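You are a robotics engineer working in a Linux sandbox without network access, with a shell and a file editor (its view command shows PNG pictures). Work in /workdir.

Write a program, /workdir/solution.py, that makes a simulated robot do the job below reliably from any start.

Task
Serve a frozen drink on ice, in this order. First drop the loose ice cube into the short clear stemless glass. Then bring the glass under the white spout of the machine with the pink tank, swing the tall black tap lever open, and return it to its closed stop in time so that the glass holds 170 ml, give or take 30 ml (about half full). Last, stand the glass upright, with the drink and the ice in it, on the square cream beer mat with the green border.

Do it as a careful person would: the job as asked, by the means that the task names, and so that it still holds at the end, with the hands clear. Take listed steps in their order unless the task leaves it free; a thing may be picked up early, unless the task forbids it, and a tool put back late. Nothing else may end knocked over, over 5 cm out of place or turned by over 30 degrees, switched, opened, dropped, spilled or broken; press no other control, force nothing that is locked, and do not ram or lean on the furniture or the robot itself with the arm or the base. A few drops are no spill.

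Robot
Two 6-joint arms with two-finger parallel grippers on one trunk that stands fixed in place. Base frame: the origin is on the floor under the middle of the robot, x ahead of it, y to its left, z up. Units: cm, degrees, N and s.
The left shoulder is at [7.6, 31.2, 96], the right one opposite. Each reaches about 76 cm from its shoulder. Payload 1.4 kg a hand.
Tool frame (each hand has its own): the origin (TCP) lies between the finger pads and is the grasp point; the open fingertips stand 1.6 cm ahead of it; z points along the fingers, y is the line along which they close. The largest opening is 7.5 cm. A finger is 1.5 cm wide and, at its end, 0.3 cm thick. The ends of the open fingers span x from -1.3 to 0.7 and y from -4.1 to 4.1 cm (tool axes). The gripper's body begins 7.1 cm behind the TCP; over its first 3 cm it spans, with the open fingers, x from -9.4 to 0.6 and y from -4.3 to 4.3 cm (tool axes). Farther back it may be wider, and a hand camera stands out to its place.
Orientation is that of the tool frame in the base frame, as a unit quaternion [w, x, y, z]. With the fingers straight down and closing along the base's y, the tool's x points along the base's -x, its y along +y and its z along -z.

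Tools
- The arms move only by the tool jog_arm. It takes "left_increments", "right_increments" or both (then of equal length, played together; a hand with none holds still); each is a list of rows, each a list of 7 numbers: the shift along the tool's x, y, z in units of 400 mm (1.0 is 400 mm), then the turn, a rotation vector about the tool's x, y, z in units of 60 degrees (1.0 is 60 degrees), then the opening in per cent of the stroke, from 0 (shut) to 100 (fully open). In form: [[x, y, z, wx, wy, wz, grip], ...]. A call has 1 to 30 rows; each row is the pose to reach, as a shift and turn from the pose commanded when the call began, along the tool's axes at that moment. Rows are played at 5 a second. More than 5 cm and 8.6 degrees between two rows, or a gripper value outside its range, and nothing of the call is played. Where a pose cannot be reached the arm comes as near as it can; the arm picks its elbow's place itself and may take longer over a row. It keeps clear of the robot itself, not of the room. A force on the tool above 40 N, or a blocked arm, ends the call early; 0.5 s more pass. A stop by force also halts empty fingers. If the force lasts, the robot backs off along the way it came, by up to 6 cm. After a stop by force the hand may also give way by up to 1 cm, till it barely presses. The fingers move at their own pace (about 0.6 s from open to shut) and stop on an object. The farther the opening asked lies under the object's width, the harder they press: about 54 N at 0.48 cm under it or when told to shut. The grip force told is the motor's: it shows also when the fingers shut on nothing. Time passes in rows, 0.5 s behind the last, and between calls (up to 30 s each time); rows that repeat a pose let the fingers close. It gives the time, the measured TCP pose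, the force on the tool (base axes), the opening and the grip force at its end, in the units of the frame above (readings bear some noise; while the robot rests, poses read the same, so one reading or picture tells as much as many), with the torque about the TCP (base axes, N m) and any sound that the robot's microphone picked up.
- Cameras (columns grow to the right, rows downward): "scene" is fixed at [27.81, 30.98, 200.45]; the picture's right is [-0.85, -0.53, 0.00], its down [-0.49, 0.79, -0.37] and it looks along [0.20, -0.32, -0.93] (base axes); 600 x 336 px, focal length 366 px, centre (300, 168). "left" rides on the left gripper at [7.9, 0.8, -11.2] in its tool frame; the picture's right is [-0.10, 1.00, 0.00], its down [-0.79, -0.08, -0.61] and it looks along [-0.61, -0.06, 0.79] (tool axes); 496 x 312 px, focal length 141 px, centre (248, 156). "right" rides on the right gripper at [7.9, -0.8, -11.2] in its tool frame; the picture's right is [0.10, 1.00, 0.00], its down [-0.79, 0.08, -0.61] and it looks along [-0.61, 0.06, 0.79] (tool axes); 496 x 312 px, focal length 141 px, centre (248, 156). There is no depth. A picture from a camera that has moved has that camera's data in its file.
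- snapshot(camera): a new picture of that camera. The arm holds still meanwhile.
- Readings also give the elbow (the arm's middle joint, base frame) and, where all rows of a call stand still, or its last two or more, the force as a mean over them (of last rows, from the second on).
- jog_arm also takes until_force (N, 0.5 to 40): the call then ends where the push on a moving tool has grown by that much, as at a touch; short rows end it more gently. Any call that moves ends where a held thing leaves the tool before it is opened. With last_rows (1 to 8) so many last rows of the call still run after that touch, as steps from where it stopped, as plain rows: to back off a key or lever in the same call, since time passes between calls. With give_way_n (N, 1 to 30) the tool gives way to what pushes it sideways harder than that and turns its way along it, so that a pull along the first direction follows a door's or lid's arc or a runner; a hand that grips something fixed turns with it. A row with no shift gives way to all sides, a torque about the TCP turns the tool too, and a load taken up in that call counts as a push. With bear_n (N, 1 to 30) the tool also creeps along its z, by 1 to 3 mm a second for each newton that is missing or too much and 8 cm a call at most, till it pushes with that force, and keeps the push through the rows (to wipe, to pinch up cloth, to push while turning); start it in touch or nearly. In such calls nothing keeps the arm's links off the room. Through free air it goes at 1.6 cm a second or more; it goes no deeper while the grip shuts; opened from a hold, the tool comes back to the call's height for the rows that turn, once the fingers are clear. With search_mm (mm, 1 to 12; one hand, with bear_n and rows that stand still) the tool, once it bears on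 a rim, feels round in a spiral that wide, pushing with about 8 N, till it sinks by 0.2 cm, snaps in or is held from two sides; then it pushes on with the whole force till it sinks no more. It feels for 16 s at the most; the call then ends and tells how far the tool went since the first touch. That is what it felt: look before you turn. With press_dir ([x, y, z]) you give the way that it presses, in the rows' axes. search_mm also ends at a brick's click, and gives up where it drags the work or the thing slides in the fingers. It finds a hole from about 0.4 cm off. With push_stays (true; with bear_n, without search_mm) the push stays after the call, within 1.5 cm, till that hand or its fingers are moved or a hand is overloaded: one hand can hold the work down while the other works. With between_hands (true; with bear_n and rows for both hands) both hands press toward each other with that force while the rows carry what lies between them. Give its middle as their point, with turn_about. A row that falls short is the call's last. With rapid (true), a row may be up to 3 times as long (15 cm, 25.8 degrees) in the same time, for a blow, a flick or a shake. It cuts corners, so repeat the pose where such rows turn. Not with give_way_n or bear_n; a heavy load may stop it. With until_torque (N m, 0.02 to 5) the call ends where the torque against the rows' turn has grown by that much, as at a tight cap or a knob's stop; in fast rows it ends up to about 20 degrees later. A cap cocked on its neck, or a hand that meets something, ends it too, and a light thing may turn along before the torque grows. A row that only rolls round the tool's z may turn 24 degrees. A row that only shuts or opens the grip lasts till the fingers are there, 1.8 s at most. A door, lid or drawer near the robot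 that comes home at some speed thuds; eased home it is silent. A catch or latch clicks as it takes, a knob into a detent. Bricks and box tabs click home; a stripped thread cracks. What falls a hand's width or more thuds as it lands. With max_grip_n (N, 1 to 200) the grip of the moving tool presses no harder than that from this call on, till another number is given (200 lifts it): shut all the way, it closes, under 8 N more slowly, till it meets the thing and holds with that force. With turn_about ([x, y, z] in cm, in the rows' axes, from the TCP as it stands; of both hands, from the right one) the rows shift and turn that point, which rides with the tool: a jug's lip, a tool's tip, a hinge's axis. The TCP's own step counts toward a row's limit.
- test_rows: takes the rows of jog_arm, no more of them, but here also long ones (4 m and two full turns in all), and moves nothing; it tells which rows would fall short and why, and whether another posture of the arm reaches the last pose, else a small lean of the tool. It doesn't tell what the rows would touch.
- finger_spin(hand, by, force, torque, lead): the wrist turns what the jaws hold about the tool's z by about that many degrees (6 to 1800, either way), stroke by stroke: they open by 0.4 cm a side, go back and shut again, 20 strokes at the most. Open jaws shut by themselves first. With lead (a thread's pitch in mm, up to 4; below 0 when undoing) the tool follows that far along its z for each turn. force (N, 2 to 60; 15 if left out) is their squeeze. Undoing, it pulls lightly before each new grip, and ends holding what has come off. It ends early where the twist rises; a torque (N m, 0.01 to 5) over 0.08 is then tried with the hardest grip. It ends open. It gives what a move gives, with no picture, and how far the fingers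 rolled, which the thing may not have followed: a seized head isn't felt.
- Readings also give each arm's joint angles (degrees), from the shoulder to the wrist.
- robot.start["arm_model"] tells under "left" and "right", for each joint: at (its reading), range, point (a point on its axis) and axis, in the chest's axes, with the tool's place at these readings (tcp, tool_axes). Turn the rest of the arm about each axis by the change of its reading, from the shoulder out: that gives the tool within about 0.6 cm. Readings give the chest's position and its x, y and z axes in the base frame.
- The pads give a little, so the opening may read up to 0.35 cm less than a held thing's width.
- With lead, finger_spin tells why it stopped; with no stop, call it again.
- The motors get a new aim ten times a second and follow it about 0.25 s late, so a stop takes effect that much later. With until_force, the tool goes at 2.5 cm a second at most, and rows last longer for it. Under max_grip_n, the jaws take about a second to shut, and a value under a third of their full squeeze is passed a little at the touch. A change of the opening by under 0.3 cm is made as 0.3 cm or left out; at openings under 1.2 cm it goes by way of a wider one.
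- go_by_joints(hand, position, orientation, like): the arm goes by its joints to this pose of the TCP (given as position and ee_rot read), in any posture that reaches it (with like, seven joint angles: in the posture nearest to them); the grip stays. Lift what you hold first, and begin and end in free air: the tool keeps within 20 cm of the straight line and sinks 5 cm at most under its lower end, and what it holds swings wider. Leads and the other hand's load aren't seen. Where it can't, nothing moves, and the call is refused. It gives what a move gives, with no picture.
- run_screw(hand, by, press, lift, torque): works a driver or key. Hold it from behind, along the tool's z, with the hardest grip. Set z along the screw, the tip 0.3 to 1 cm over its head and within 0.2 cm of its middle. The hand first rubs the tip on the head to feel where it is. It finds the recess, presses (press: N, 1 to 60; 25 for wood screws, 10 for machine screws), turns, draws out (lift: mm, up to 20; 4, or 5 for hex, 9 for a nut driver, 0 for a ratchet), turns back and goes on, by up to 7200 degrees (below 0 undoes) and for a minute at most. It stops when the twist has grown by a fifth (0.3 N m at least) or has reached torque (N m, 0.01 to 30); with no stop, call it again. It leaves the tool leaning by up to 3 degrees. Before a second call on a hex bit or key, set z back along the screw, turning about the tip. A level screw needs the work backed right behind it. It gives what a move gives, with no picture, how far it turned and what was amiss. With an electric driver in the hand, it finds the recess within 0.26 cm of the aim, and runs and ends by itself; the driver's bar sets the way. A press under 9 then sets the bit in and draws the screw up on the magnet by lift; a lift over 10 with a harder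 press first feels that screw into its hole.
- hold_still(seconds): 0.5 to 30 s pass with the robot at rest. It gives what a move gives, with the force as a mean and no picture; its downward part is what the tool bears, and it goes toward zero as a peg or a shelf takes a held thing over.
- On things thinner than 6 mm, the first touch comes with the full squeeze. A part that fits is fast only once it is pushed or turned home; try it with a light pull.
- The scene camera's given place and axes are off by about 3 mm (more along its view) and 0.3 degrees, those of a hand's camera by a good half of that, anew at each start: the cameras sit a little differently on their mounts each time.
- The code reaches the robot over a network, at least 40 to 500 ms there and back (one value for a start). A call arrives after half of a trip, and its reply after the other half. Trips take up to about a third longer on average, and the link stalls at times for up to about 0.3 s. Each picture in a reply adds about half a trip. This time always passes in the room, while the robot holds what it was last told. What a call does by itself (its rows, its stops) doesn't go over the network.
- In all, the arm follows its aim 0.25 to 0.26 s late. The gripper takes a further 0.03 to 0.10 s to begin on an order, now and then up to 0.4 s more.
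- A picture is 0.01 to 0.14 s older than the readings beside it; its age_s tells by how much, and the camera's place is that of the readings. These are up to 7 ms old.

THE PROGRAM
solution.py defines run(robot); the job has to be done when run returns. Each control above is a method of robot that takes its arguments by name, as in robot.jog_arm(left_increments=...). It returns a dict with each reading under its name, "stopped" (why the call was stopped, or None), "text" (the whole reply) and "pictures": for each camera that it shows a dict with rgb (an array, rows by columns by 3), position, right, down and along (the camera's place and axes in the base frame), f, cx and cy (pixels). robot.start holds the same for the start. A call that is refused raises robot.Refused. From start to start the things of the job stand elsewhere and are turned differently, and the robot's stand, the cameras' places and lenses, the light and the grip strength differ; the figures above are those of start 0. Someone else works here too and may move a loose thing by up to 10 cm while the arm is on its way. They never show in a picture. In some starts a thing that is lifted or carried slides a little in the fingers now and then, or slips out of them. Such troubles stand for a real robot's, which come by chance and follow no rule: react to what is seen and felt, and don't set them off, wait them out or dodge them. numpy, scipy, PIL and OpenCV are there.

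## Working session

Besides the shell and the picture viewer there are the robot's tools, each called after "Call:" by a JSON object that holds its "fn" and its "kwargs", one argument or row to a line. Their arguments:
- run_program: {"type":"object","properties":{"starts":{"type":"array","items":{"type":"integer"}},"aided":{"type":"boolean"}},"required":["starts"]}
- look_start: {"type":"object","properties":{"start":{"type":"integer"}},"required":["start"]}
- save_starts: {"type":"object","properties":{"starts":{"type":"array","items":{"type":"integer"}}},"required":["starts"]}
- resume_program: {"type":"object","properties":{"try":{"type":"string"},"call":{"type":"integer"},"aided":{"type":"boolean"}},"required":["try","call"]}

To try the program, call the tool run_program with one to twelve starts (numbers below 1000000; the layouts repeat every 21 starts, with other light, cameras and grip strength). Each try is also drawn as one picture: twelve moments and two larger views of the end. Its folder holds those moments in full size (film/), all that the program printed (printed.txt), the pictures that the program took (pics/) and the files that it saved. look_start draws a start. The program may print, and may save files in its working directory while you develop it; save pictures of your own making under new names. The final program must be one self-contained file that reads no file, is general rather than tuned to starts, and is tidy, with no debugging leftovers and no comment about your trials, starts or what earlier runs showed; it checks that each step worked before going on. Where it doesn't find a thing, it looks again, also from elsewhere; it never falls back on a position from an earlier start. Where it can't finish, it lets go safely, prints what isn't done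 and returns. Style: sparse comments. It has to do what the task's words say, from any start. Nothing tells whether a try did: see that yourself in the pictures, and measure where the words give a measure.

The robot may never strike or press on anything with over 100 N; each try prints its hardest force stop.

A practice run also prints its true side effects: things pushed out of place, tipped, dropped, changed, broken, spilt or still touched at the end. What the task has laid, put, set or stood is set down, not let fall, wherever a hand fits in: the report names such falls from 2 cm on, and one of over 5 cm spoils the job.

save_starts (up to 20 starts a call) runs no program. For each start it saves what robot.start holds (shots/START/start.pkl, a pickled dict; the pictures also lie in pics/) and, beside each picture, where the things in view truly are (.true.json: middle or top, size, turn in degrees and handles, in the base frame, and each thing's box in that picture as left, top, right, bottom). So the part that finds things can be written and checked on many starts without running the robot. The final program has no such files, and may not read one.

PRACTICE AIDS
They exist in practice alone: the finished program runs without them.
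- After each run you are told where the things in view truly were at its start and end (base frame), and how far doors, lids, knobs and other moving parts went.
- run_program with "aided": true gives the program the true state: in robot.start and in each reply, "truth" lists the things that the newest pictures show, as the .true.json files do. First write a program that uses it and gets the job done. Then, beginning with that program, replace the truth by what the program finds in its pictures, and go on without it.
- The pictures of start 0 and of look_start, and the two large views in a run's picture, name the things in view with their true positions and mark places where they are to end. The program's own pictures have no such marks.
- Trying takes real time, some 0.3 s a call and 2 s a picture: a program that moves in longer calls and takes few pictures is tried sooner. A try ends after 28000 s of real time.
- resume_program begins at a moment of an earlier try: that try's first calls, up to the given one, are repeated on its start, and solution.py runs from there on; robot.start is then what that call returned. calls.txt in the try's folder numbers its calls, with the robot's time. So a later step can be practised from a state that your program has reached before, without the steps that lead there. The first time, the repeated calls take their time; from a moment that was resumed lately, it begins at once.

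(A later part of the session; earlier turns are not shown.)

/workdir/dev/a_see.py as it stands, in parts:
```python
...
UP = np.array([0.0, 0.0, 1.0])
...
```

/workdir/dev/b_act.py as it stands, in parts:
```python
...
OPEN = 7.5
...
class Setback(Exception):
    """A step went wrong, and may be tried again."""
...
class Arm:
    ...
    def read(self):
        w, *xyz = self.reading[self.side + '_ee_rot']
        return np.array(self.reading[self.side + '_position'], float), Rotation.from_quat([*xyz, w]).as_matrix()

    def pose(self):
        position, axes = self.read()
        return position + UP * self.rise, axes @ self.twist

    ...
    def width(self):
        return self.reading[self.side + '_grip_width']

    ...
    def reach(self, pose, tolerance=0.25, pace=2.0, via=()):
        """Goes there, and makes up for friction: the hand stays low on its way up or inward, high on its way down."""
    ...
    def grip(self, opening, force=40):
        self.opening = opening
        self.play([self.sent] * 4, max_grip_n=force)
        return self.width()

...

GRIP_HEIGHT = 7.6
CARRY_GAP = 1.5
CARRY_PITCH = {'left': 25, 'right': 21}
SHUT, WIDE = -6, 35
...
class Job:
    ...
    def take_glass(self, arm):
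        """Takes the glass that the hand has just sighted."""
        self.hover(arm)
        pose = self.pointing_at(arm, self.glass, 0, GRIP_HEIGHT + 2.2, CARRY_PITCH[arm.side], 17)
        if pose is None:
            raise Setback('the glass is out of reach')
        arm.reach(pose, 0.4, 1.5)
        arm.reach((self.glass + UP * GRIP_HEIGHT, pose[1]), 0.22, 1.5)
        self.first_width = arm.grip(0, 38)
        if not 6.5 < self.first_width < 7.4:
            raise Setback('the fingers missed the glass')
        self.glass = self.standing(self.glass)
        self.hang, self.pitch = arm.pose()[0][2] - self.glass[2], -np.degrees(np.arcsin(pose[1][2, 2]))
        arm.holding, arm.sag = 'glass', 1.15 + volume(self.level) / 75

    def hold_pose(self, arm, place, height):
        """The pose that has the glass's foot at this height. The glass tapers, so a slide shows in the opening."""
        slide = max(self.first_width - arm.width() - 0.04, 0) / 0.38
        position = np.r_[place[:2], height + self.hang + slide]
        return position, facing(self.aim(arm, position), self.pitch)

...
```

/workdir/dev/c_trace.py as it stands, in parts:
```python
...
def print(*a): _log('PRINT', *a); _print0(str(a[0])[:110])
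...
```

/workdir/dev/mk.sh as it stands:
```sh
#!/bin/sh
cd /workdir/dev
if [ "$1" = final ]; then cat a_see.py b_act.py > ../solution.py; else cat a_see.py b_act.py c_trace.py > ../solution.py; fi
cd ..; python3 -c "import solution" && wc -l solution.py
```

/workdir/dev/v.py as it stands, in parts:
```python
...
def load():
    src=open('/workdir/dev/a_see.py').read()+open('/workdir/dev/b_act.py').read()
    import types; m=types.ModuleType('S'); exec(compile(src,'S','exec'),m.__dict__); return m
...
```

```bash
cd /workdir && sed -n 160,175p runs/035_start122/calls.txt; for r in 025 026 027 028 029 030 031 032 033; do echo "== $r"; cut -c1-170 runs/${r}_start107/printed.txt | head -12; done; cat dev/gaps.py
```

```text
160 256.9 s snapshot
161 261.4 s jog_arm
162 262.5 s hold_still
163 262.7 s snapshot
164 265.0 s jog_arm
165 266.1 s hold_still
166 266.3 s snapshot
167 268.5 s jog_arm
168 269.9 s jog_arm
169 271.8 s jog_arm
170 274.0 s jog_arm
171 276.0 s jog_arm
172 277.7 s jog_arm
173 280.0 s jog_arm
174 282.6 s jog_arm
175 283.5 s go_by_joints
== 025
241.1 R [60.8, -29.18, 101.3] [0.575, -0.014, 0.818, -0.001] w 7.06 gf 33.4 F [1.7, 0.0, -0.4] None
    ice cube [62.1, -28.8, 97.2] 92
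    juice glass [61.5, -29.1, 97.6] 0
242.3 R [60.8, -29.18, 101.3] [0.575, -0.014, 0.818, -0.001] w 7.06 gf 34.2 F [1.6, 0.1, 0.0] None
    ice cube [62.1, -28.8, 97.2] 92
    juice glass [61.5, -29.1, 97.6] 0
243.5 R [60.8, -29.18, 101.3] [0.575, -0.014, 0.818, -0.001] w 7.06 gf 34.0 F [1.9, -0.6, 0.0] None
    ice cube [62.1, -28.8, 97.2] 92
    juice glass [61.5, -29.1, 97.6] 0
244.7 R [60.8, -29.18, 101.3] [0.575, -0.014, 0.818, -0.001] w 7.06 gf 33.3 F [3.0, -0.3, -0.4] None
    ice cube [62.1, -28.8, 97.2] 92
    juice glass [61.5, -29.1, 97.6] 0
== 026
241.1 R [60.8, -29.18, 101.3] [0.575, -0.014, 0.818, -0.001] w 7.06 gf 33.4 F [1.7, 0.0, -0.4] None
    juice glass [61.5, -29.1, 97.6] 0
242.0 R [60.61, -29.23, 101.33] [0.572, -0.014, 0.82, -0.001] w 7.06 gf 33.5 F [0.0, 0.2, -2.0] None
    juice glass [61.3, -29.1, 97.6] 0
242.9 R [60.45, -29.26, 101.36] [0.562, -0.013, 0.827, -0.001] w 7.06 gf 33.6 F [-1.2, -0.1, -2.9] None
    juice glass [61.1, -29.1, 97.6] 0
243.8 R [60.24, -29.22, 101.42] [0.554, -0.014, 0.833, -0.001] w 7.06 gf 32.8 F [0.1, -0.4, -4.1] None
    juice glass [60.8, -29.2, 97.6] 1
244.7 R [59.93, -29.23, 101.5] [0.545, -0.014, 0.839, -0.001] w 7.06 gf 33.0 F [-1.7, -0.4, -5.0] None
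    juice glass [60.4, -29.2, 97.7] 2
245.7 R [59.74, -29.25, 101.54] [0.537, -0.014, 0.844, -0.001] w 7.06 gf 32.7 F [-1.0, 0.1, -5.4] None
    juice glass [60.2, -29.2, 97.7] 3
== 027
243.2 R [60.85, -29.27, 102.74] [0.566, -0.013, 0.824, -0.002] w 7.06 gf 33.8 F [1.9, -0.3, -4.4] None
    juice glass [61.5, -29.2, 98.9] 1
244.4 R [60.85, -29.27, 102.75] [0.566, -0.013, 0.824, -0.003] w 7.06 gf 32.9 F [1.1, -0.1, -4.5] None
    juice glass [61.5, -29.2, 98.9] 1
== 028
282.8 R [58.46, -29.24, 103.86] [0.567, -0.017, 0.823, 0.001] w 6.69 gf 35.3 F [5.1, -0.4, -2.4] None
    juice glass [57.3, -29.4, 100.0] 1
284.0 R [58.46, -29.24, 103.85] [0.567, -0.017, 0.823, 0.001] w 6.69 gf 34.8 F [4.7, 0.1, -2.3] None
    juice glass [57.3, -29.4, 100.0] 1
== 029
353.0 R [58.35, -22.63, 106.1] [0.607, -0.061, 0.792, 0.042] w 0.0 gf 18.8 F [0.3, -0.5, -2.5] None
    juice glass [59.0, -8.2, 93.7] 99
354.2 R [58.36, -22.63, 106.11] [0.607, -0.061, 0.791, 0.042] w 0.0 gf 18.2 F [-0.2, 0.0, -2.3] None
    juice glass [59.0, -8.2, 93.7] 99
== 030
243.2 [60.85, -29.27, 102.74] w 7.06 gf 33.8 Fz -4.4 [61.5, -29.2, 98.9] 1 
245.4 [60.85, -29.27, 102.76] w 7.06 gf 32.9 Fz -4.4 [61.5, -29.2, 98.9] 1 
247.6 [60.86, -29.27, 102.79] w 7.06 gf 33.1 Fz -5.4 [61.5, -29.2, 99.0] 1 
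249.8 [60.84, -29.27, 102.84] w 7.06 gf 33.4 Fz -4.9 [61.5, -29.2, 99.0] 1 
252.0 [60.85, -29.27, 102.86] w 7.06 gf 33.6 Fz -4.4 [61.5, -29.2, 99.0] 1 
254.2 [60.85, -29.27, 102.89] w 7.06 gf 33.6 Fz -5.1 [61.5, -29.2, 99.0] 1 
256.4 [60.86, -29.28, 102.91] w 7.06 gf 33.4 Fz -4.7 [61.5, -29.2, 99.1] 1 
20 258.3 [60.86, -29.3, 102.93] w 7.08 gf 18.8 Fz -4.2 [61.5, -29.2, 99.1] 1 
12 260.2 [60.87, -29.31, 102.95] w 7.08 gf 12.2 Fz -5.1 [61.5, -29.2, 99.1] 1 
8 262.1 [60.88, -29.32, 102.98] w 7.08 gf 12.4 Fz -5.3 [61.5, -29.2, 99.1] 1 
6 264.6 [61.63, -29.26, 105.92] w 4.8 gf 0.0 Fz -2.6 [61.3, -29.0, 97.6] 0 stopped in row 5 (right hand): the held 
4 266.5 [61.62, -29.31, 105.95] w 1.78 gf 0.1 Fz 0.2 [61.3, -29.0, 97.6] 0 
== 031
243.2 [60.85, -29.27, 102.74] w 7.06 gf 33.8 Fz -4.4 [61.5, -29.2, 98.9] 1 
244.3 [59.84, -29.32, 103.31] w 7.06 gf 33.2 Fz -1.4 [60.5, -29.2, 99.5] 0 
245.4 [58.69, -29.25, 103.21] w 7.06 gf 33.0 Fz -1.9 [59.3, -29.3, 99.4] 1 
246.6 [57.47, -29.36, 103.08] w 7.06 gf 33.9 Fz -1.4 [58.1, -29.3, 99.3] 0 
247.7 [57.41, -27.93, 103.06] w 7.06 gf 33.4 Fz -1.6 [58.1, -28.1, 99.3] 1 
248.8 [57.31, -26.5, 103.05] w 7.06 gf 33.6 Fz -3.1 [58.0, -26.7, 99.3] 1 
249.9 [57.14, -25.05, 103.08] w 7.06 gf 34.0 Fz -4.5 [57.8, -25.3, 99.3] 2 
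251.0 [57.3, -26.39, 103.06] w 7.06 gf 33.9 Fz -3.1 [57.9, -26.4, 99.3] 1 
252.1 [57.41, -27.8, 103.12] w 7.06 gf 33.3 Fz -1.7 [58.1, -27.7, 99.3] 1 
253.2 [57.45, -29.42, 103.01] w 7.06 gf 33.6 Fz -2.3 [58.1, -29.3, 99.2] 0 
254.3 [57.42, -30.82, 102.98] w 7.06 gf 33.2 Fz -2.3 [58.1, -30.7, 99.2] 0 
255.4 [57.34, -32.21, 103.03] w 7.06 gf 33.0 Fz -2.3 [58.0, -32.1, 99.2] 0 
== 032
245.1 [57.58, -29.32, 103.05] w 7.06 [58.2, -29.3, 99.2] 0 
249.0 [57.43, -14.08, 103.86] w 7.06 [58.2, -14.5, 100.1] 4 
250.5 [58.08, -13.86, 105.39] w 7.5 [62.0, -15.0, 93.7] 99 
253.2 [58.09, -13.85, 105.44] w 7.5 [62.0, -15.0, 93.7] 99 
== 033
gap 1.8 tilt 0 -> moved [-0.1 -0.1] tilt 0
gap 2.3 tilt 5 -> moved [-0.6 -0.1] tilt 0
gap 2.5 tilt 6 -> moved [-8.7 -4.6] tilt 99
import re,glob,sys
for r in sorted(sum([glob.glob(f'/workdir/runs/{a}*/trace.txt') for a in sys.argv[1:]],[])):
    print(r.split('/')[-2]); g=None; cur=None; ty=None
    for l in open(r):
        m=re.search(r'TRUE glass \[(.*?)\] (\S+)',l)
        if m: g=[float(x) for x in m.group(1).split(',')]; tilt=m.group(2)
        m=re.search(r'TRUE tap \[(.*?)\]',l)
        if m and ty is None: ty=float(m.group(1).split(',')[1]); tx=float(m.group(1).split(',')[0])+2.8
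        m=re.match(r'#(\d+) t(\d+) (\w) .* w ([\d.]+) F .*\] (\S*)',l)
        if not m: continue
        n,t,s,w,who=m.groups()
        if who.startswith('grip<take_glass'): cur=[]; t0=int(t); side=s
        if cur is not None and s==side:
            if who.startswith('grip<set_down') or who.startswith('grip<make_safe'):
                print('  ',side,int(t)-t0,'s',' '.join(cur)); cur=None; continue
            cur.append('%.0f,%.0f:%.1f/%s'%(g[0]-tx,g[1]-ty,g[2]-94.6,tilt))
```

```bash
cd /workdir && cat > solution.py <<'EOF'
import numpy as np
from scipy.spatial.transform import Rotation
def show(r):
    t = r.get('truth'); s = ''
    if t:
        for x in (t['things'] if isinstance(t, dict) else t):
            if x['name'] in ('juice glass',): s = f"{x['centre']} {x.get('tilt')}"
    print(r.get('clock'), r['right_position'], 'w', r['right_grip_width'], 'gf', r['right_grasp_force'], s, (r.get('stopped') or '')[:40])
def run(robot):
    r = robot.start
    show(r)
    for d in ([-3.8, 0, 0], [3.8, 0, 0], [-3.8, 0, 0], [3.8, 0, 0]):
        w, *xyz = r['right_ee_rot']; R = Rotation.from_quat([*xyz, w]).as_matrix()
        t = np.arange(1, 6) / 5
        r = robot.jog_arm(right_increments=[[*(np.array(d) * u @ R / 40), 0, 0, 0, 0] for u in t * t * (3 - 2 * t)])
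        show(r)
        if r['stopped']: break
    show(robot.hold_still(seconds=2))
EOF
```

```text
(no output)
```

Call:
{"fn": "resume_program", "kwargs": {
  "try": "035_start122",
  "call": 170,
  "aided": true
}}

```text
start 122: the program ran to its end; ended at 279 s after 2 calls; force stops 0; side effects: none; picture: runs/036_start122/film.png
truly, at the start (base frame, cm): ice cube middle [57.8, 19.4, 91.2], turned -9.0 degrees; juice glass middle [57.7, -10.6, 94.6], turned -96.0 degrees; beer mat middle [51.9, 3.3, 90.1], turned -133.0 degrees; wine valve stopper middle [51.1, 33.0, 91.5], turned 90.0 degrees; wine valve stopper middle [61.1, 33.0, 91.5], turned 90.0 degrees; finished riesling bottle middle [55.0, 45.0, 105.1], turned -90.0 degrees; frozen drink machine chill switch middle [66.3, -36.5, 109.4], turned to -20.0 degrees (shut -20.0, open 20.0); lid middle [55.0, 45.0, 119.5], turned -90.0 degrees; tongs middle [55.5, 65.3, 91.5], turned 100.0 degrees; mixer cabinet left door middle [48.9, 28.7, 47.0], turned to 0.0 degrees (shut 0.0, open 100.0); frozen drink tap middle [59.2, -29.0, 126.5], turned to -0.0 degrees (shut 0.0, open 35.0)
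truly, at the end (base frame, cm): juice glass middle [58.7, -28.7, 97.6], turned -113.0 degrees; beer mat middle [51.9, 3.3, 90.1], turned -133.0 degrees; frozen drink machine stir switch middle [66.3, -21.5, 109.4], turned to -20.0 degrees (shut -20.0, open 20.0); frozen drink machine chill switch middle [66.3, -36.5, 109.4], turned to -20.0 degrees (shut -20.0, open 20.0); frozen drink tap middle [59.2, -29.0, 126.5], turned to -0.0 degrees (shut 0.0, open 35.0); lid middle [55.0, 45.0, 119.5], turned -90.0 degrees; finished riesling bottle middle [55.0, 45.0, 105.1], turned -90.0 degrees; frozen drink machine middle [77.0, -29.0, 117.3], turned -90.0 degrees; wine dispenser red wine button middle [67.3, -55.5, 113.8], slid to -0.0 (shut 0.0, open 0.3); wine valve stopper middle [61.1, 33.0, 91.5], turned 90.0 degrees; soda carbonator head middle [78.5, -3.0, 120.9], slid to 0.12 (shut 0.0, open 4.0); soda carbonator middle [82.9, -3.0, 108.0], turned -90.0 degrees; glass froster frost button middle [77.1, 41.0, 115.2], slid to -0.0 (shut 0.0, open 0.3); tongs middle [55.5, 65.3, 91.5], turned 100.0 degrees
truly, parts that move: frozen drink machine chill switch turns from -20 (shut) to 20 (open) degrees: -20 at the start, -20 to -20 on the way, -20 at the end; mixer cabinet left door turns from 0 (shut) to 100 (open) degrees: 0 at the start, 0 to 0 on the way, 0 at the end; frozen drink tap turns from 0 (shut) to 35 (open) degrees: -0 at the start, -0 to 32.6 on the way, -0 at the end; glass froster frost button slides from 0 (shut) to 3 (open) mm: -0 at the start, -0 to -0 on the way, -0 at the end; wine vacuum pump head slides from 0 (shut) to 40 (open) mm: 0.2 at the start, 0.2 to 0.2 on the way, 0.2 at the end; frozen drink machine stir switch turns from -20 (shut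) to 20 (open) degrees: -20 at the start, -20 to -20 on the way, -20 at the end; wine dispenser red wine button slides from 0 (shut) to 3 (open) mm: -0 at the start, -0 to -0 on the way, -0 at the end; soda carbonator head slides from 0 (shut) to 40 (open) mm: 1.2 at the start, 1.2 to 1.2 on the way, 1.2 at the end
274.0 [61.92, -28.82, 102.03] w 6.55 gf 34.6 [61.8, -28.7, 99.0] 2 
276.4 [59.24, -28.96, 105.63] w 3.56 gf 0.0 [58.7, -28.7, 97.6] 0 stopped in row 5 (right hand): the held 
279.0 [59.24, -28.93, 105.64] w 0.0 gf 40.2 [58.7, -28.7, 97.6] 0
```

```bash
cd /workdir && cat > solution.py <<'EOF'
import numpy as np
from scipy.spatial.transform import Rotation
def show(r):
    t = r.get('truth'); s = ''
    if t:
        for x in (t['things'] if isinstance(t, dict) else t):
            if x['name'] in ('juice glass',): s = f"{x['centre']} {x.get('tilt')}"
    print(r.get('clock'), r['right_position'], 'w', r['right_grip_width'], 'gf', r['right_grasp_force'], s, (r.get('stopped') or '')[:40])
def run(robot):
    r = robot.start
    show(r)
    def go(d, g, n=5, **k):
        nonlocal r
        w, *xyz = r['right_ee_rot']; R = Rotation.from_quat([*xyz, w]).as_matrix()
        t = np.arange(1, n + 1) / n
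        r = robot.jog_arm(right_increments=[[*(np.array(d) * u @ R / 40), 0, 0, 0, g] for u in t * t * (3 - 2 * t)], **k)
        show(r)
        return r['stopped']
    go([0, 0, -1.5], 100)
    go([0, 0, 0], 0, 4, max_grip_n=38)
    for d in ([1.2, 0, 6.3], [-3.8, 0, 0], [3.8, 0, 0], [-3.8, 0, 0], [3.8, 0, 0]):
        if go(d, 0): break
    show(robot.hold_still(seconds=2))
EOF
```

```text
(no output)
```

Call:
{"fn": "resume_program", "kwargs": {
  "try": "035_start122",
  "call": 168,
  "aided": true
}}

```text
start 122: the program ran to its end; ended at 281 s after 5 calls; force stops 0; side effects: none; picture: runs/037_start122/film.png
truly, at the start (base frame, cm): ice cube middle [57.8, 19.4, 91.2], turned -9.0 degrees; juice glass middle [57.7, -10.6, 94.6], turned -96.0 degrees; beer mat middle [51.9, 3.3, 90.1], turned -133.0 degrees; wine valve stopper middle [51.1, 33.0, 91.5], turned 90.0 degrees; wine valve stopper middle [61.1, 33.0, 91.5], turned 90.0 degrees; finished riesling bottle middle [55.0, 45.0, 105.1], turned -90.0 degrees; frozen drink machine chill switch middle [66.3, -36.5, 109.4], turned to -20.0 degrees (shut -20.0, open 20.0); lid middle [55.0, 45.0, 119.5], turned -90.0 degrees; tongs middle [55.5, 65.3, 91.5], turned 100.0 degrees; mixer cabinet left door middle [48.9, 28.7, 47.0], turned to 0.0 degrees (shut 0.0, open 100.0); frozen drink tap middle [59.2, -29.0, 126.5], turned to -0.0 degrees (shut 0.0, open 35.0)
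truly, at the end (base frame, cm): juice glass middle [58.1, -28.7, 97.6], turned -116.0 degrees; beer mat middle [51.9, 3.3, 90.1], turned -133.0 degrees; frozen drink machine stir switch middle [66.3, -21.5, 109.4], turned to -20.0 degrees (shut -20.0, open 20.0); frozen drink machine chill switch middle [66.3, -36.5, 109.4], turned to -20.0 degrees (shut -20.0, open 20.0); frozen drink tap middle [59.2, -29.0, 126.5], turned to -0.0 degrees (shut 0.0, open 35.0); lid middle [55.0, 45.0, 119.5], turned -90.0 degrees; finished riesling bottle middle [55.0, 45.0, 105.1], turned -90.0 degrees; frozen drink machine middle [77.0, -29.0, 117.3], turned -90.0 degrees; wine dispenser red wine button middle [67.3, -55.5, 113.8], slid to -0.0 (shut 0.0, open 0.3); wine valve stopper middle [61.1, 33.0, 91.5], turned 90.0 degrees; soda carbonator head middle [78.5, -3.0, 120.9], slid to 0.12 (shut 0.0, open 4.0); soda carbonator middle [82.9, -3.0, 108.0], turned -90.0 degrees; glass froster frost button middle [77.1, 41.0, 115.2], slid to -0.0 (shut 0.0, open 0.3); tongs middle [55.5, 65.3, 91.5], turned 100.0 degrees
truly, parts that move: frozen drink machine chill switch turns from -20 (shut) to 20 (open) degrees: -20 at the start, -20 to -20 on the way, -20 at the end; mixer cabinet left door turns from 0 (shut) to 100 (open) degrees: 0 at the start, 0 to 0 on the way, 0 at the end; frozen drink tap turns from 0 (shut) to 35 (open) degrees: -0 at the start, -0 to 32.6 on the way, -0 at the end; glass froster frost button slides from 0 (shut) to 3 (open) mm: -0 at the start, -0 to -0 on the way, -0 at the end; wine vacuum pump head slides from 0 (shut) to 40 (open) mm: 0.2 at the start, 0.2 to 0.2 on the way, 0.2 at the end; frozen drink machine stir switch turns from -20 (shut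) to 20 (open) degrees: -20 at the start, -20 to -20 on the way, -20 at the end; wine dispenser red wine button slides from 0 (shut) to 3 (open) mm: -0 at the start, -0 to -0 on the way, -0 at the end; soda carbonator head slides from 0 (shut) to 40 (open) mm: 1.2 at the start, 1.2 to 1.2 on the way, 1.2 at the end
269.9 [61.77, -28.79, 100.38] w 7.45 gf 0.1 [61.9, -28.8, 97.6] 0 
271.6 [61.9, -28.81, 98.9] w 7.45 gf 0.1 [61.9, -28.8, 97.6] 0 
273.2 [61.9, -28.87, 98.86] w 7.06 gf 35.2 [61.9, -28.7, 97.6] 0 
274.9 [61.8, -28.84, 101.57] w 7.06 gf 35.4 [61.6, -28.7, 100.1] 6 
278.1 [59.32, -28.84, 103.88] w 1.04 gf 0.0 [58.1, -28.7, 97.6] 0 stopped in row 5 (right hand): the held 
280.8 [59.32, -28.89, 103.9] w 0.0 gf 25.0 [58.1, -28.7, 97.6] 0
```

```bash
cd /workdir && python3 - <<'EOF'
p='dev/b_act.py'
s=open(p).read()
old="""        self.first_width = arm.grip(0, 38)
        if not 6.5 < self.first_width < 7.4:
            raise Setback('the fingers missed the glass')
"""
new="""        if 6.3 < arm.grip(0, 38) < 6.75:  # too near the rim
            lower = arm.pose()[0] - UP * (7.0 - arm.width()) / TAPER
            arm.grip(OPEN)
            arm.reach((lower, pose[1]), 0.22, 1.5)
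            arm.grip(0, 38)
        self.first_width = arm.width()
        if not 6.5 < self.first_width < 7.4:
            raise Setback('the fingers missed the glass')
"""
assert old in s
s=s.replace(old,new)
s=s.replace("- 0.04, 0) / 0.38","- 0.04, 0) / TAPER")
s=s.replace("GRIP_HEIGHT = 7.6\n","GRIP_HEIGHT = 7.6\nTAPER = 0.38  # the width that the glass loses there for each cm of height\n")
s=s.replace("The pose that has the glass's foot at this height. The glass tapers, so a slide shows in the opening.","The pose that has the glass's foot at this height. A slide in the fingers shows in their opening.")
open(p,'w').write(s)
EOF
sh dev/mk.sh; sed -n 325,374p dev/b_act.py
```

```text
1255 solution.py
            return None if ice is None else view.at_height(ice, COUNTER + ICE / 2)
        return self.locate('ice cube', find, self.left, 1)

    def see_mat(self, view):
        mat = surest(find_mat(view), 0.5 if self.setbacks else 0.65)
        return None if mat is None else view.at_height(mat, COUNTER + 0.15)[:3]

    def sight_machine(self, near):
        view = self.right.look()
        machine = surest(find_machine(view, near), 0.5)
        if machine is not None:
            self.machine = self.right.level_by(view, machine, COUNTER, 1.0 if near is None else 3.0)
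        return machine is not None

    def face_machine(self):
        self.use(self.right).travel((self.machine + [-17, 0, 30], facing(0, 20)))
        if not self.sight_machine(self.machine):
            raise Setback('the lever is not to be seen')

    def survey(self):
        for arm in (self.left, self.right):
            if not arm.votes.any():
                arm.unfold()
                view = arm.look()
                if arm is self.left:
                    self.bottle = surest(find_bottle(view), 0.55)
        for post in ((5, 34, 118, 20), (15, 30, 118, 24), (-8, 32, 118, 24)):
            self.use(self.right).travel(self.right.post(*post))
            if self.sight_machine(None):
                break
        else:
            raise Setback('the machine is not to be seen')
        self.face_machine()
        arm = self.use(self.left)
        arm.travel(arm.post(*POSTS[0]))
        view = arm.look()
        mat = surest(find_mat(view), 0.68)
        if mat is not None:
            arm.level_by(view, mat, COUNTER + 0.15, 1.0)

    # The glass

    def sight_glass(self, arm):
        """Looks at the glass from a little way off."""
        if self.glass is None:
            self.locate_glass()
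        self.use(arm)
        for _ in range(3):
            expected = self.standing(self.glass)
            stance = (12, 16, 28, 24) if self.tray_gap(expected) < 3 else (10, 18, 40, 20)
```

Call:
{"fn": "run_program", "kwargs": {
  "starts": [126,127,128,129,130,131],
  "aided": true
}}

```text
start 126: the program ran to its end; ended at 303 s after 199 calls; force stops 0; side effects: none; picture: runs/038_start126/film.png
truly, at the start (base frame, cm): ice cube middle [46.6, 26.1, 91.2], turned -70.0 degrees; juice glass middle [54.0, -4.7, 94.6], turned -44.0 degrees; beer mat middle [61.4, 15.0, 90.1], turned 112.0 degrees; finished riesling bottle middle [55.0, 50.0, 105.1], turned -90.0 degrees; tongs middle [55.5, 70.3, 91.5], turned 100.0 degrees; wine valve stopper middle [59.7, 38.0, 91.5], turned 90.0 degrees; frozen drink machine chill switch middle [66.3, -31.5, 109.4], turned to -20.0 degrees (shut -20.0, open 20.0); frozen drink machine stir switch middle [66.3, -16.5, 109.4], turned to -20.0 degrees (shut -20.0, open 20.0); lid middle [55.0, 50.0, 119.5], turned -90.0 degrees; wine valve stopper middle [69.7, 38.0, 91.5], turned 90.0 degrees; wine dispenser red wine button middle [67.3, -50.5, 113.8], slid to -0.0 (shut 0.0, open 0.3); cutlery cabinet top drawer middle [65.4, 77.5, 74.4], slid to 0.0 (shut 0.0, open 38.0); cup cabinet top drawer middle [63.5, -60.0, 69.2], slid to 0.0 (shut 0.0, open 38.0); frozen drink tap middle [59.2, -24.0, 126.5], turned to -0.0 degrees (shut 0.0, open 35.0)
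truly, at the end (base frame, cm): juice glass middle [61.6, 14.8, 94.8], turned -24.0 degrees; beer mat middle [61.4, 15.0, 90.1], turned 112.0 degrees; lid middle [55.0, 50.0, 119.5], turned -90.0 degrees; finished riesling bottle middle [55.0, 50.0, 105.1], turned -90.0 degrees; frozen drink tap middle [59.2, -24.0, 126.5], turned to -0.0 degrees (shut 0.0, open 35.0); frozen drink machine chill switch middle [66.3, -31.5, 109.4], turned to -20.0 degrees (shut -20.0, open 20.0); wine valve stopper middle [59.7, 38.0, 91.5], turned 90.0 degrees; frozen drink machine stir switch middle [66.3, -16.5, 109.4], turned to -20.0 degrees (shut -20.0, open 20.0); wine dispenser red wine button middle [67.3, -50.5, 113.8], slid to -0.0 (shut 0.0, open 0.3); wine valve stopper middle [69.7, 38.0, 91.5], turned 90.0 degrees
truly, parts that move: frozen drink machine chill switch turns from -20 (shut) to 20 (open) degrees: -20 at the start, -20 to -20 on the way, -20 at the end; frozen drink machine stir switch turns from -20 (shut) to 20 (open) degrees: -20 at the start, -20 to -20 on the way, -20 at the end; wine dispenser red wine button slides from 0 (shut) to 3 (open) mm: -0 at the start, -0 to -0 on the way, -0 at the end; cutlery cabinet top drawer slides from 0 (shut) to 380 (open) mm: 0 at the start, 0 to 0 on the way, 0 at the end; cup cabinet top drawer slides from 0 (shut) to 380 (open) mm: 0 at the start, 0 to 0 on the way, 0 at the end; frozen drink tap turns from 0 (shut) to 35 (open) degrees: -0 at the start, -0 to 31.6 on the way, -0 at the end; soda carbonator head slides from 0 (shut) to 40 (open) mm: 1.2 at the start, 1.2 to 1.2 on the way, 1.2 at the end; wine dispenser size dial turns from 0 (shut) to 120 (open) degrees: 60 at the start, 60 to 60 on the way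, 60 at the end
Served about 152 ml on ice.

start 127: the program ran to its end; ended at 335 s after 192 calls; force stops 0; side effects: none; picture: runs/038_start127/film.png
truly, at the start (base frame, cm): ice cube middle [64.6, 20.6, 91.2], turned -109.0 degrees; juice glass middle [69.3, -12.5, 94.6], turned -59.0 degrees; beer mat middle [60.4, 3.4, 90.1], turned -115.0 degrees; finished riesling bottle middle [55.0, 40.0, 105.1], turned -90.0 degrees; wine valve stopper middle [62.1, 28.0, 91.5], turned 90.0 degrees; wine valve stopper middle [72.1, 28.0, 91.5], turned 90.0 degrees; tongs middle [55.5, 60.3, 91.5], turned 100.0 degrees; frozen drink machine stir switch middle [66.3, -26.5, 109.4], turned to -20.0 degrees (shut -20.0, open 20.0); frozen drink machine chill switch middle [66.3, -41.5, 109.4], turned to -20.0 degrees (shut -20.0, open 20.0); lid middle [55.0, 40.0, 119.5], turned -90.0 degrees; frozen drink tap middle [59.2, -34.0, 126.5], turned to -0.0 degrees (shut 0.0, open 35.0); mixer cabinet left door middle [48.9, 23.7, 47.0], turned to 0.0 degrees (shut 0.0, open 100.0); mixer cabinet right door middle [48.9, -18.7, 47.0], turned to 0.0 degrees (shut 0.0, open 100.0)
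truly, at the end (base frame, cm): juice glass middle [60.9, 3.9, 94.8], turned -40.0 degrees; beer mat middle [60.5, 3.5, 90.1], turned -115.0 degrees; lid middle [55.0, 40.0, 119.5], turned -90.0 degrees; finished riesling bottle middle [55.0, 40.0, 105.1], turned -90.0 degrees; frozen drink tap middle [59.2, -34.0, 126.5], turned to -0.0 degrees (shut 0.0, open 35.0); frozen drink machine stir switch middle [66.3, -26.5, 109.4], turned to -20.0 degrees (shut -20.0, open 20.0); frozen drink machine chill switch middle [66.3, -41.5, 109.4], turned to -20.0 degrees (shut -20.0, open 20.0); wine valve stopper middle [62.1, 28.0, 91.5], turned 90.0 degrees; tongs middle [55.5, 60.3, 91.5], turned 100.0 degrees; wine valve stopper middle [72.1, 28.0, 91.5], turned 90.0 degrees; wine dispenser red wine button middle [67.3, -60.5, 113.8], slid to -0.0 (shut 0.0, open 0.3)
truly, parts that move: frozen drink machine stir switch turns from -20 (shut) to 20 (open) degrees: -20 at the start, -20 to -20 on the way, -20 at the end; frozen drink machine chill switch turns from -20 (shut) to 20 (open) degrees: -20 at the start, -20 to -20 on the way, -20 at the end; frozen drink tap turns from 0 (shut) to 35 (open) degrees: -0 at the start, -0 to 28.8 on the way, -0 at the end; mixer cabinet left door turns from 0 (shut) to 100 (open) degrees: 0 at the start, 0 to 0 on the way, 0 at the end; mixer cabinet right door turns from 0 (shut) to 100 (open) degrees: 0 at the start, 0 to 0 on the way, 0 at the end; wine dispenser red wine button slides from 0 (shut) to 3 (open) mm: -0 at the start, -0 to -0 on the way, -0 at the end; soda carbonator head slides from 0 (shut) to 40 (open) mm: 1.2 at the start, 1.2 to 1.2 on the way, 1.2 at the end; soda carbonator gas button slides from 0 (shut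) to 3 (open) mm: -0 at the start, -0 to -0 on the way, -0 at the end
Served about 166 ml on ice.

start 128: the program ran to its end; ended at 318 s after 217 calls; force stops 0; side effects: none; picture: runs/038_start128/film.png
truly, at the start (base frame, cm): ice cube middle [50.9, 15.0, 91.2], turned 158.0 degrees; juice glass middle [49.6, -3.6, 94.6], turned -113.0 degrees; beer mat middle [60.9, 14.2, 90.1], turned 58.0 degrees; wine valve stopper middle [58.4, 33.0, 91.5], turned 90.0 degrees; finished riesling bottle middle [55.0, 45.0, 105.1], turned -90.0 degrees; lid middle [55.0, 45.0, 119.5], turned -90.0 degrees; tongs middle [55.5, 65.3, 91.5], turned 100.0 degrees; mixer cabinet left door middle [48.9, 28.7, 47.0], turned to 0.0 degrees (shut 0.0, open 100.0); frozen drink tap middle [59.2, -29.0, 126.5], turned to -0.0 degrees (shut 0.0, open 35.0)
truly, at the end (base frame, cm): juice glass middle [61.2, 14.1, 94.8], turned -104.0 degrees; beer mat middle [60.9, 14.2, 90.1], turned 58.0 degrees; wine valve stopper middle [48.4, 33.0, 91.5], turned 90.0 degrees; lid middle [55.0, 45.0, 119.5], turned -90.0 degrees; finished riesling bottle middle [55.0, 45.0, 105.1], turned -90.0 degrees; frozen drink tap middle [59.2, -29.0, 126.5], turned to -0.0 degrees (shut 0.0, open 35.0); wine valve stopper middle [58.4, 33.0, 91.5], turned 90.0 degrees; frozen drink machine chill switch middle [66.3, -36.5, 109.4], turned to -20.0 degrees (shut -20.0, open 20.0); frozen drink machine stir switch middle [66.3, -21.5, 109.4], turned to -20.0 degrees (shut -20.0, open 20.0); wine dispenser red wine button middle [67.3, -55.5, 113.8], slid to -0.0 (shut 0.0, open 0.3); glass froster frost button middle [74.4, 41.0, 115.2], slid to -0.0 (shut 0.0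, open 0.3); tongs middle [55.5, 65.3, 91.5], turned 100.0 degrees
truly, parts that move: mixer cabinet left door turns from 0 (shut) to 100 (open) degrees: 0 at the start, 0 to 0 on the way, 0 at the end; frozen drink tap turns from 0 (shut) to 35 (open) degrees: -0 at the start, -0 to 30.1 on the way, -0 at the end; glass froster frost button slides from 0 (shut) to 3 (open) mm: -0 at the start, -0 to -0 on the way, -0 at the end; frozen drink machine chill switch turns from -20 (shut) to 20 (open) degrees: -20 at the start, -20 to -20 on the way, -20 at the end; frozen drink machine stir switch turns from -20 (shut) to 20 (open) degrees: -20 at the start, -20 to -20 on the way, -20 at the end; soda carbonator head slides from 0 (shut) to 40 (open) mm: 1.2 at the start, 1.2 to 1.2 on the way, 1.2 at the end; wine dispenser red wine button slides from 0 (shut) to 3 (open) mm: -0 at the start, -0 to -0 on the way, -0 at the end; soda carbonator gas button slides from 0 (shut) to 3 (open) mm: -0 at the start, -0 to -0 on the way, -0 at the end
Served about 163 ml on ice.

start 129: the program ran to its end; ended at 276 s after 170 calls; force stops 0; side effects: none; picture: runs/038_start129/film.png
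truly, at the start (base frame, cm): ice cube middle [48.5, 15.5, 91.2], turned -65.0 degrees; juice glass middle [49.6, 3.8, 94.6], turned 86.0 degrees; beer mat middle [64.8, 1.0, 90.1], turned 44.0 degrees; wine valve stopper middle [56.0, 37.4, 91.5], turned 90.0 degrees; wine valve stopper middle [66.0, 37.4, 91.5], turned 90.0 degrees; finished riesling bottle middle [55.0, 55.0, 105.1], turned -90.0 degrees; frozen drink machine stir switch middle [66.3, -11.5, 109.4], turned to -20.0 degrees (shut -20.0, open 20.0); cup cabinet top drawer middle [63.5, -55.0, 69.2], slid to 0.0 (shut 0.0, open 38.0); lid middle [55.0, 55.0, 119.5], turned -90.0 degrees; mixer cabinet left door middle [48.9, 38.7, 47.0], turned to 0.0 degrees (shut 0.0, open 100.0); frozen drink tap middle [59.2, -19.0, 126.5], turned to -0.0 degrees (shut 0.0, open 35.0)
truly, at the end (base frame, cm): juice glass middle [65.5, 1.3, 94.8], turned 75.0 degrees; beer mat middle [65.0, 1.1, 90.1], turned 44.0 degrees; wine valve stopper middle [56.0, 37.4, 91.5], turned 90.0 degrees; lid middle [55.0, 55.0, 119.5], turned -90.0 degrees; finished riesling bottle middle [55.0, 55.0, 105.1], turned -90.0 degrees; frozen drink tap middle [59.2, -19.0, 126.5], turned to -0.0 degrees (shut 0.0, open 35.0); wine dispenser red wine button middle [67.3, -45.5, 113.8], slid to -0.0 (shut 0.0, open 0.3); wine valve stopper middle [66.0, 37.4, 91.5], turned 90.0 degrees; frozen drink machine stir switch middle [66.3, -11.5, 109.4], turned to -20.0 degrees (shut -20.0, open 20.0); wine dispenser size dial middle [66.2, -62.0, 118.5], turned to 60.0 degrees (shut 0.0, open 120.0)
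truly, parts that move: frozen drink machine stir switch turns from -20 (shut) to 20 (open) degrees: -20 at the start, -20 to -20 on the way, -20 at the end; cup cabinet top drawer slides from 0 (shut) to 380 (open) mm: 0 at the start, 0 to 0 on the way, 0 at the end; mixer cabinet left door turns from 0 (shut) to 100 (open) degrees: 0 at the start, 0 to 0 on the way, 0 at the end; frozen drink tap turns from 0 (shut) to 35 (open) degrees: -0 at the start, -0 to 32.4 on the way, -0 at the end; frozen drink machine chill switch turns from -20 (shut) to 20 (open) degrees: -20 at the start, -20 to -20 on the way, -20 at the end; wine dispenser red wine button slides from 0 (shut) to 3 (open) mm: -0 at the start, -0 to -0 on the way, -0 at the end; wine dispenser size dial turns from 0 (shut) to 120 (open) degrees: 60 at the start, 60 to 60 on the way, 60 at the end; soda carbonator head slides from 0 (shut) to 40 (open) mm: 1.2 at the start, 1.2 to 1.2 on the way, 1.2 at the end
Served about 166 ml on ice.

start 130: the program ran to its end; ended at 459 s after 297 calls; force stops 0; side effects: juice glass tipped; spilled 171 ml or g; something was spilt; picture: runs/038_start130/film.png
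truly, at the start (base frame, cm): ice cube middle [62.6, 27.1, 91.2], turned 142.0 degrees; juice glass middle [55.1, 15.5, 94.6], turned -145.0 degrees; beer mat middle [69.4, 18.1, 90.1], turned 105.0 degrees; wine valve stopper middle [60.1, 43.0, 91.5], turned 90.0 degrees; finished riesling bottle middle [55.0, 55.0, 105.1], turned -90.0 degrees; wine valve stopper middle [70.1, 43.0, 91.5], turned 90.0 degrees; frozen drink machine stir switch middle [66.3, -11.5, 109.4], turned to -20.0 degrees (shut -20.0, open 20.0); cup cabinet top drawer middle [63.5, -55.0, 69.2], slid to 0.0 (shut 0.0, open 38.0); lid middle [55.0, 55.0, 119.5], turned -90.0 degrees; mixer cabinet left door middle [48.9, 38.7, 47.0], turned to 0.0 degrees (shut 0.0, open 100.0); frozen drink tap middle [59.2, -19.0, 126.5], turned to -0.0 degrees (shut 0.0, open 35.0)
truly, at the end (base frame, cm): juice glass middle [59.7, 15.1, 93.7], turned 172.0 degrees; beer mat middle [69.4, 18.1, 90.1], turned 105.0 degrees; lid middle [55.0, 55.0, 119.5], turned -90.0 degrees; finished riesling bottle middle [55.0, 55.0, 105.1], turned -90.0 degrees; frozen drink machine chill switch middle [66.3, -26.5, 109.4], turned to -20.0 degrees (shut -20.0, open 20.0); frozen drink tap middle [59.2, -19.0, 126.5], turned to -0.0 degrees (shut 0.0, open 35.0); wine dispenser red wine button middle [67.3, -45.5, 113.8], slid to -0.0 (shut 0.0, open 0.3); frozen drink machine stir switch middle [66.3, -11.5, 109.4], turned to -20.0 degrees (shut -20.0, open 20.0); wine valve stopper middle [70.1, 43.0, 91.5], turned 90.0 degrees
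truly, parts that move: frozen drink machine stir switch turns from -20 (shut) to 20 (open) degrees: -20 at the start, -20 to -20 on the way, -20 at the end; cup cabinet top drawer slides from 0 (shut) to 380 (open) mm: 0 at the start, 0 to 0 on the way, 0 at the end; mixer cabinet left door turns from 0 (shut) to 100 (open) degrees: 0 at the start, 0 to 0 on the way, 0 at the end; frozen drink tap turns from 0 (shut) to 35 (open) degrees: -0 at the start, -0 to 31.5 on the way, -0 at the end; frozen drink machine chill switch turns from -20 (shut) to 20 (open) degrees: -20 at the start, -20 to -20 on the way, -20 at the end; wine dispenser size dial turns from 0 (shut) to 120 (open) degrees: 60 at the start, 60 to 60 on the way, 60 at the end; wine dispenser red wine button slides from 0 (shut) to 3 (open) mm: -0 at the start, -0 to -0 on the way, -0 at the end; glass froster frost button slides from 0 (shut) to 3 (open) mm: -0 at the start, -0 to -0 on the way, -0 at the end
Setback: the ice cube is not where it was
Setback: the right arm stopped in row 12 (right hand): the held thing left the tool; the commanded pose is now
Setback: the left arm stopped in row 15 (left hand): the held thing left the tool; the commanded pose is now t
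Setback: the glass is not where it was
Setback: the mat is not where it was
Setback: the mat is not where it was
Setback: the mat is not where it was
Setback: the mat is not where it was
Not done: stand the glass on the mat

start 131: the program ran to its end; ended at 332 s after 209 calls; force stops 0; side effects: none; picture: runs/038_start131/film.png
truly, at the start (base frame, cm): ice cube middle [62.7, 31.4, 91.2], turned -81.0 degrees; juice glass middle [65.2, -4.3, 94.6], turned 149.0 degrees; beer mat middle [57.5, 22.4, 90.1], turned -73.0 degrees; wine valve stopper middle [56.0, 41.1, 91.5], turned 90.0 degrees; finished riesling bottle middle [55.0, 50.0, 105.1], turned -90.0 degrees; wine valve stopper middle [66.0, 41.1, 91.5], turned 90.0 degrees; frozen drink machine stir switch middle [66.3, -16.5, 109.4], turned to -20.0 degrees (shut -20.0, open 20.0); lid middle [55.0, 50.0, 119.5], turned -90.0 degrees; tongs middle [55.5, 70.3, 91.5], turned 100.0 degrees; cup cabinet top drawer middle [63.5, -60.0, 69.2], slid to 0.0 (shut 0.0, open 38.0); frozen drink tap middle [59.2, -24.0, 126.5], turned to -0.0 degrees (shut 0.0, open 35.0); mixer cabinet left door middle [48.9, 33.7, 47.0], turned to 0.0 degrees (shut 0.0, open 100.0)
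truly, at the end (base frame, cm): juice glass middle [57.4, 22.1, 94.8], turned 180.0 degrees; beer mat middle [57.5, 22.4, 90.1], turned -73.0 degrees; finished riesling bottle middle [55.0, 50.0, 105.1], turned -90.0 degrees; lid middle [55.0, 50.0, 119.5], turned -90.0 degrees; wine valve stopper middle [56.0, 41.1, 91.5], turned 90.0 degrees; frozen drink tap middle [59.2, -24.0, 126.5], turned to -0.0 degrees (shut 0.0, open 35.0); frozen drink machine chill switch middle [66.3, -31.5, 109.4], turned to -20.0 degrees (shut -20.0, open 20.0); frozen drink machine stir switch middle [66.3, -16.5, 109.4], turned to -20.0 degrees (shut -20.0, open 20.0); wine dispenser red wine button middle [67.3, -50.5, 113.8], slid to -0.0 (shut 0.0, open 0.3); wine valve stopper middle [66.0, 41.1, 91.5], turned 90.0 degrees
truly, parts that move: frozen drink machine stir switch turns from -20 (shut) to 20 (open) degrees: -20 at the start, -20 to -20 on the way, -20 at the end; cup cabinet top drawer slides from 0 (shut) to 380 (open) mm: 0 at the start, 0 to 0 on the way, 0 at the end; frozen drink tap turns from 0 (shut) to 35 (open) degrees: -0 at the start, -0 to 33.5 on the way, -0 at the end; mixer cabinet left door turns from 0 (shut) to 100 (open) degrees: 0 at the start, 0 to 0 on the way, 0 at the end; frozen drink machine chill switch turns from -20 (shut) to 20 (open) degrees: -20 at the start, -20 to -20 on the way, -20 at the end; wine dispenser red wine button slides from 0 (shut) to 3 (open) mm: -0 at the start, -0 to -0 on the way, -0 at the end; soda carbonator head slides from 0 (shut) to 40 (open) mm: 1.2 at the start, 1.2 to 1.2 on the way, 1.2 at the end; wine vacuum pump head slides from 0 (shut) to 40 (open) mm: 0.2 at the start, 0.2 to 0.2 on the way, 0.2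 at the end
Served about 168 ml on ice.
```

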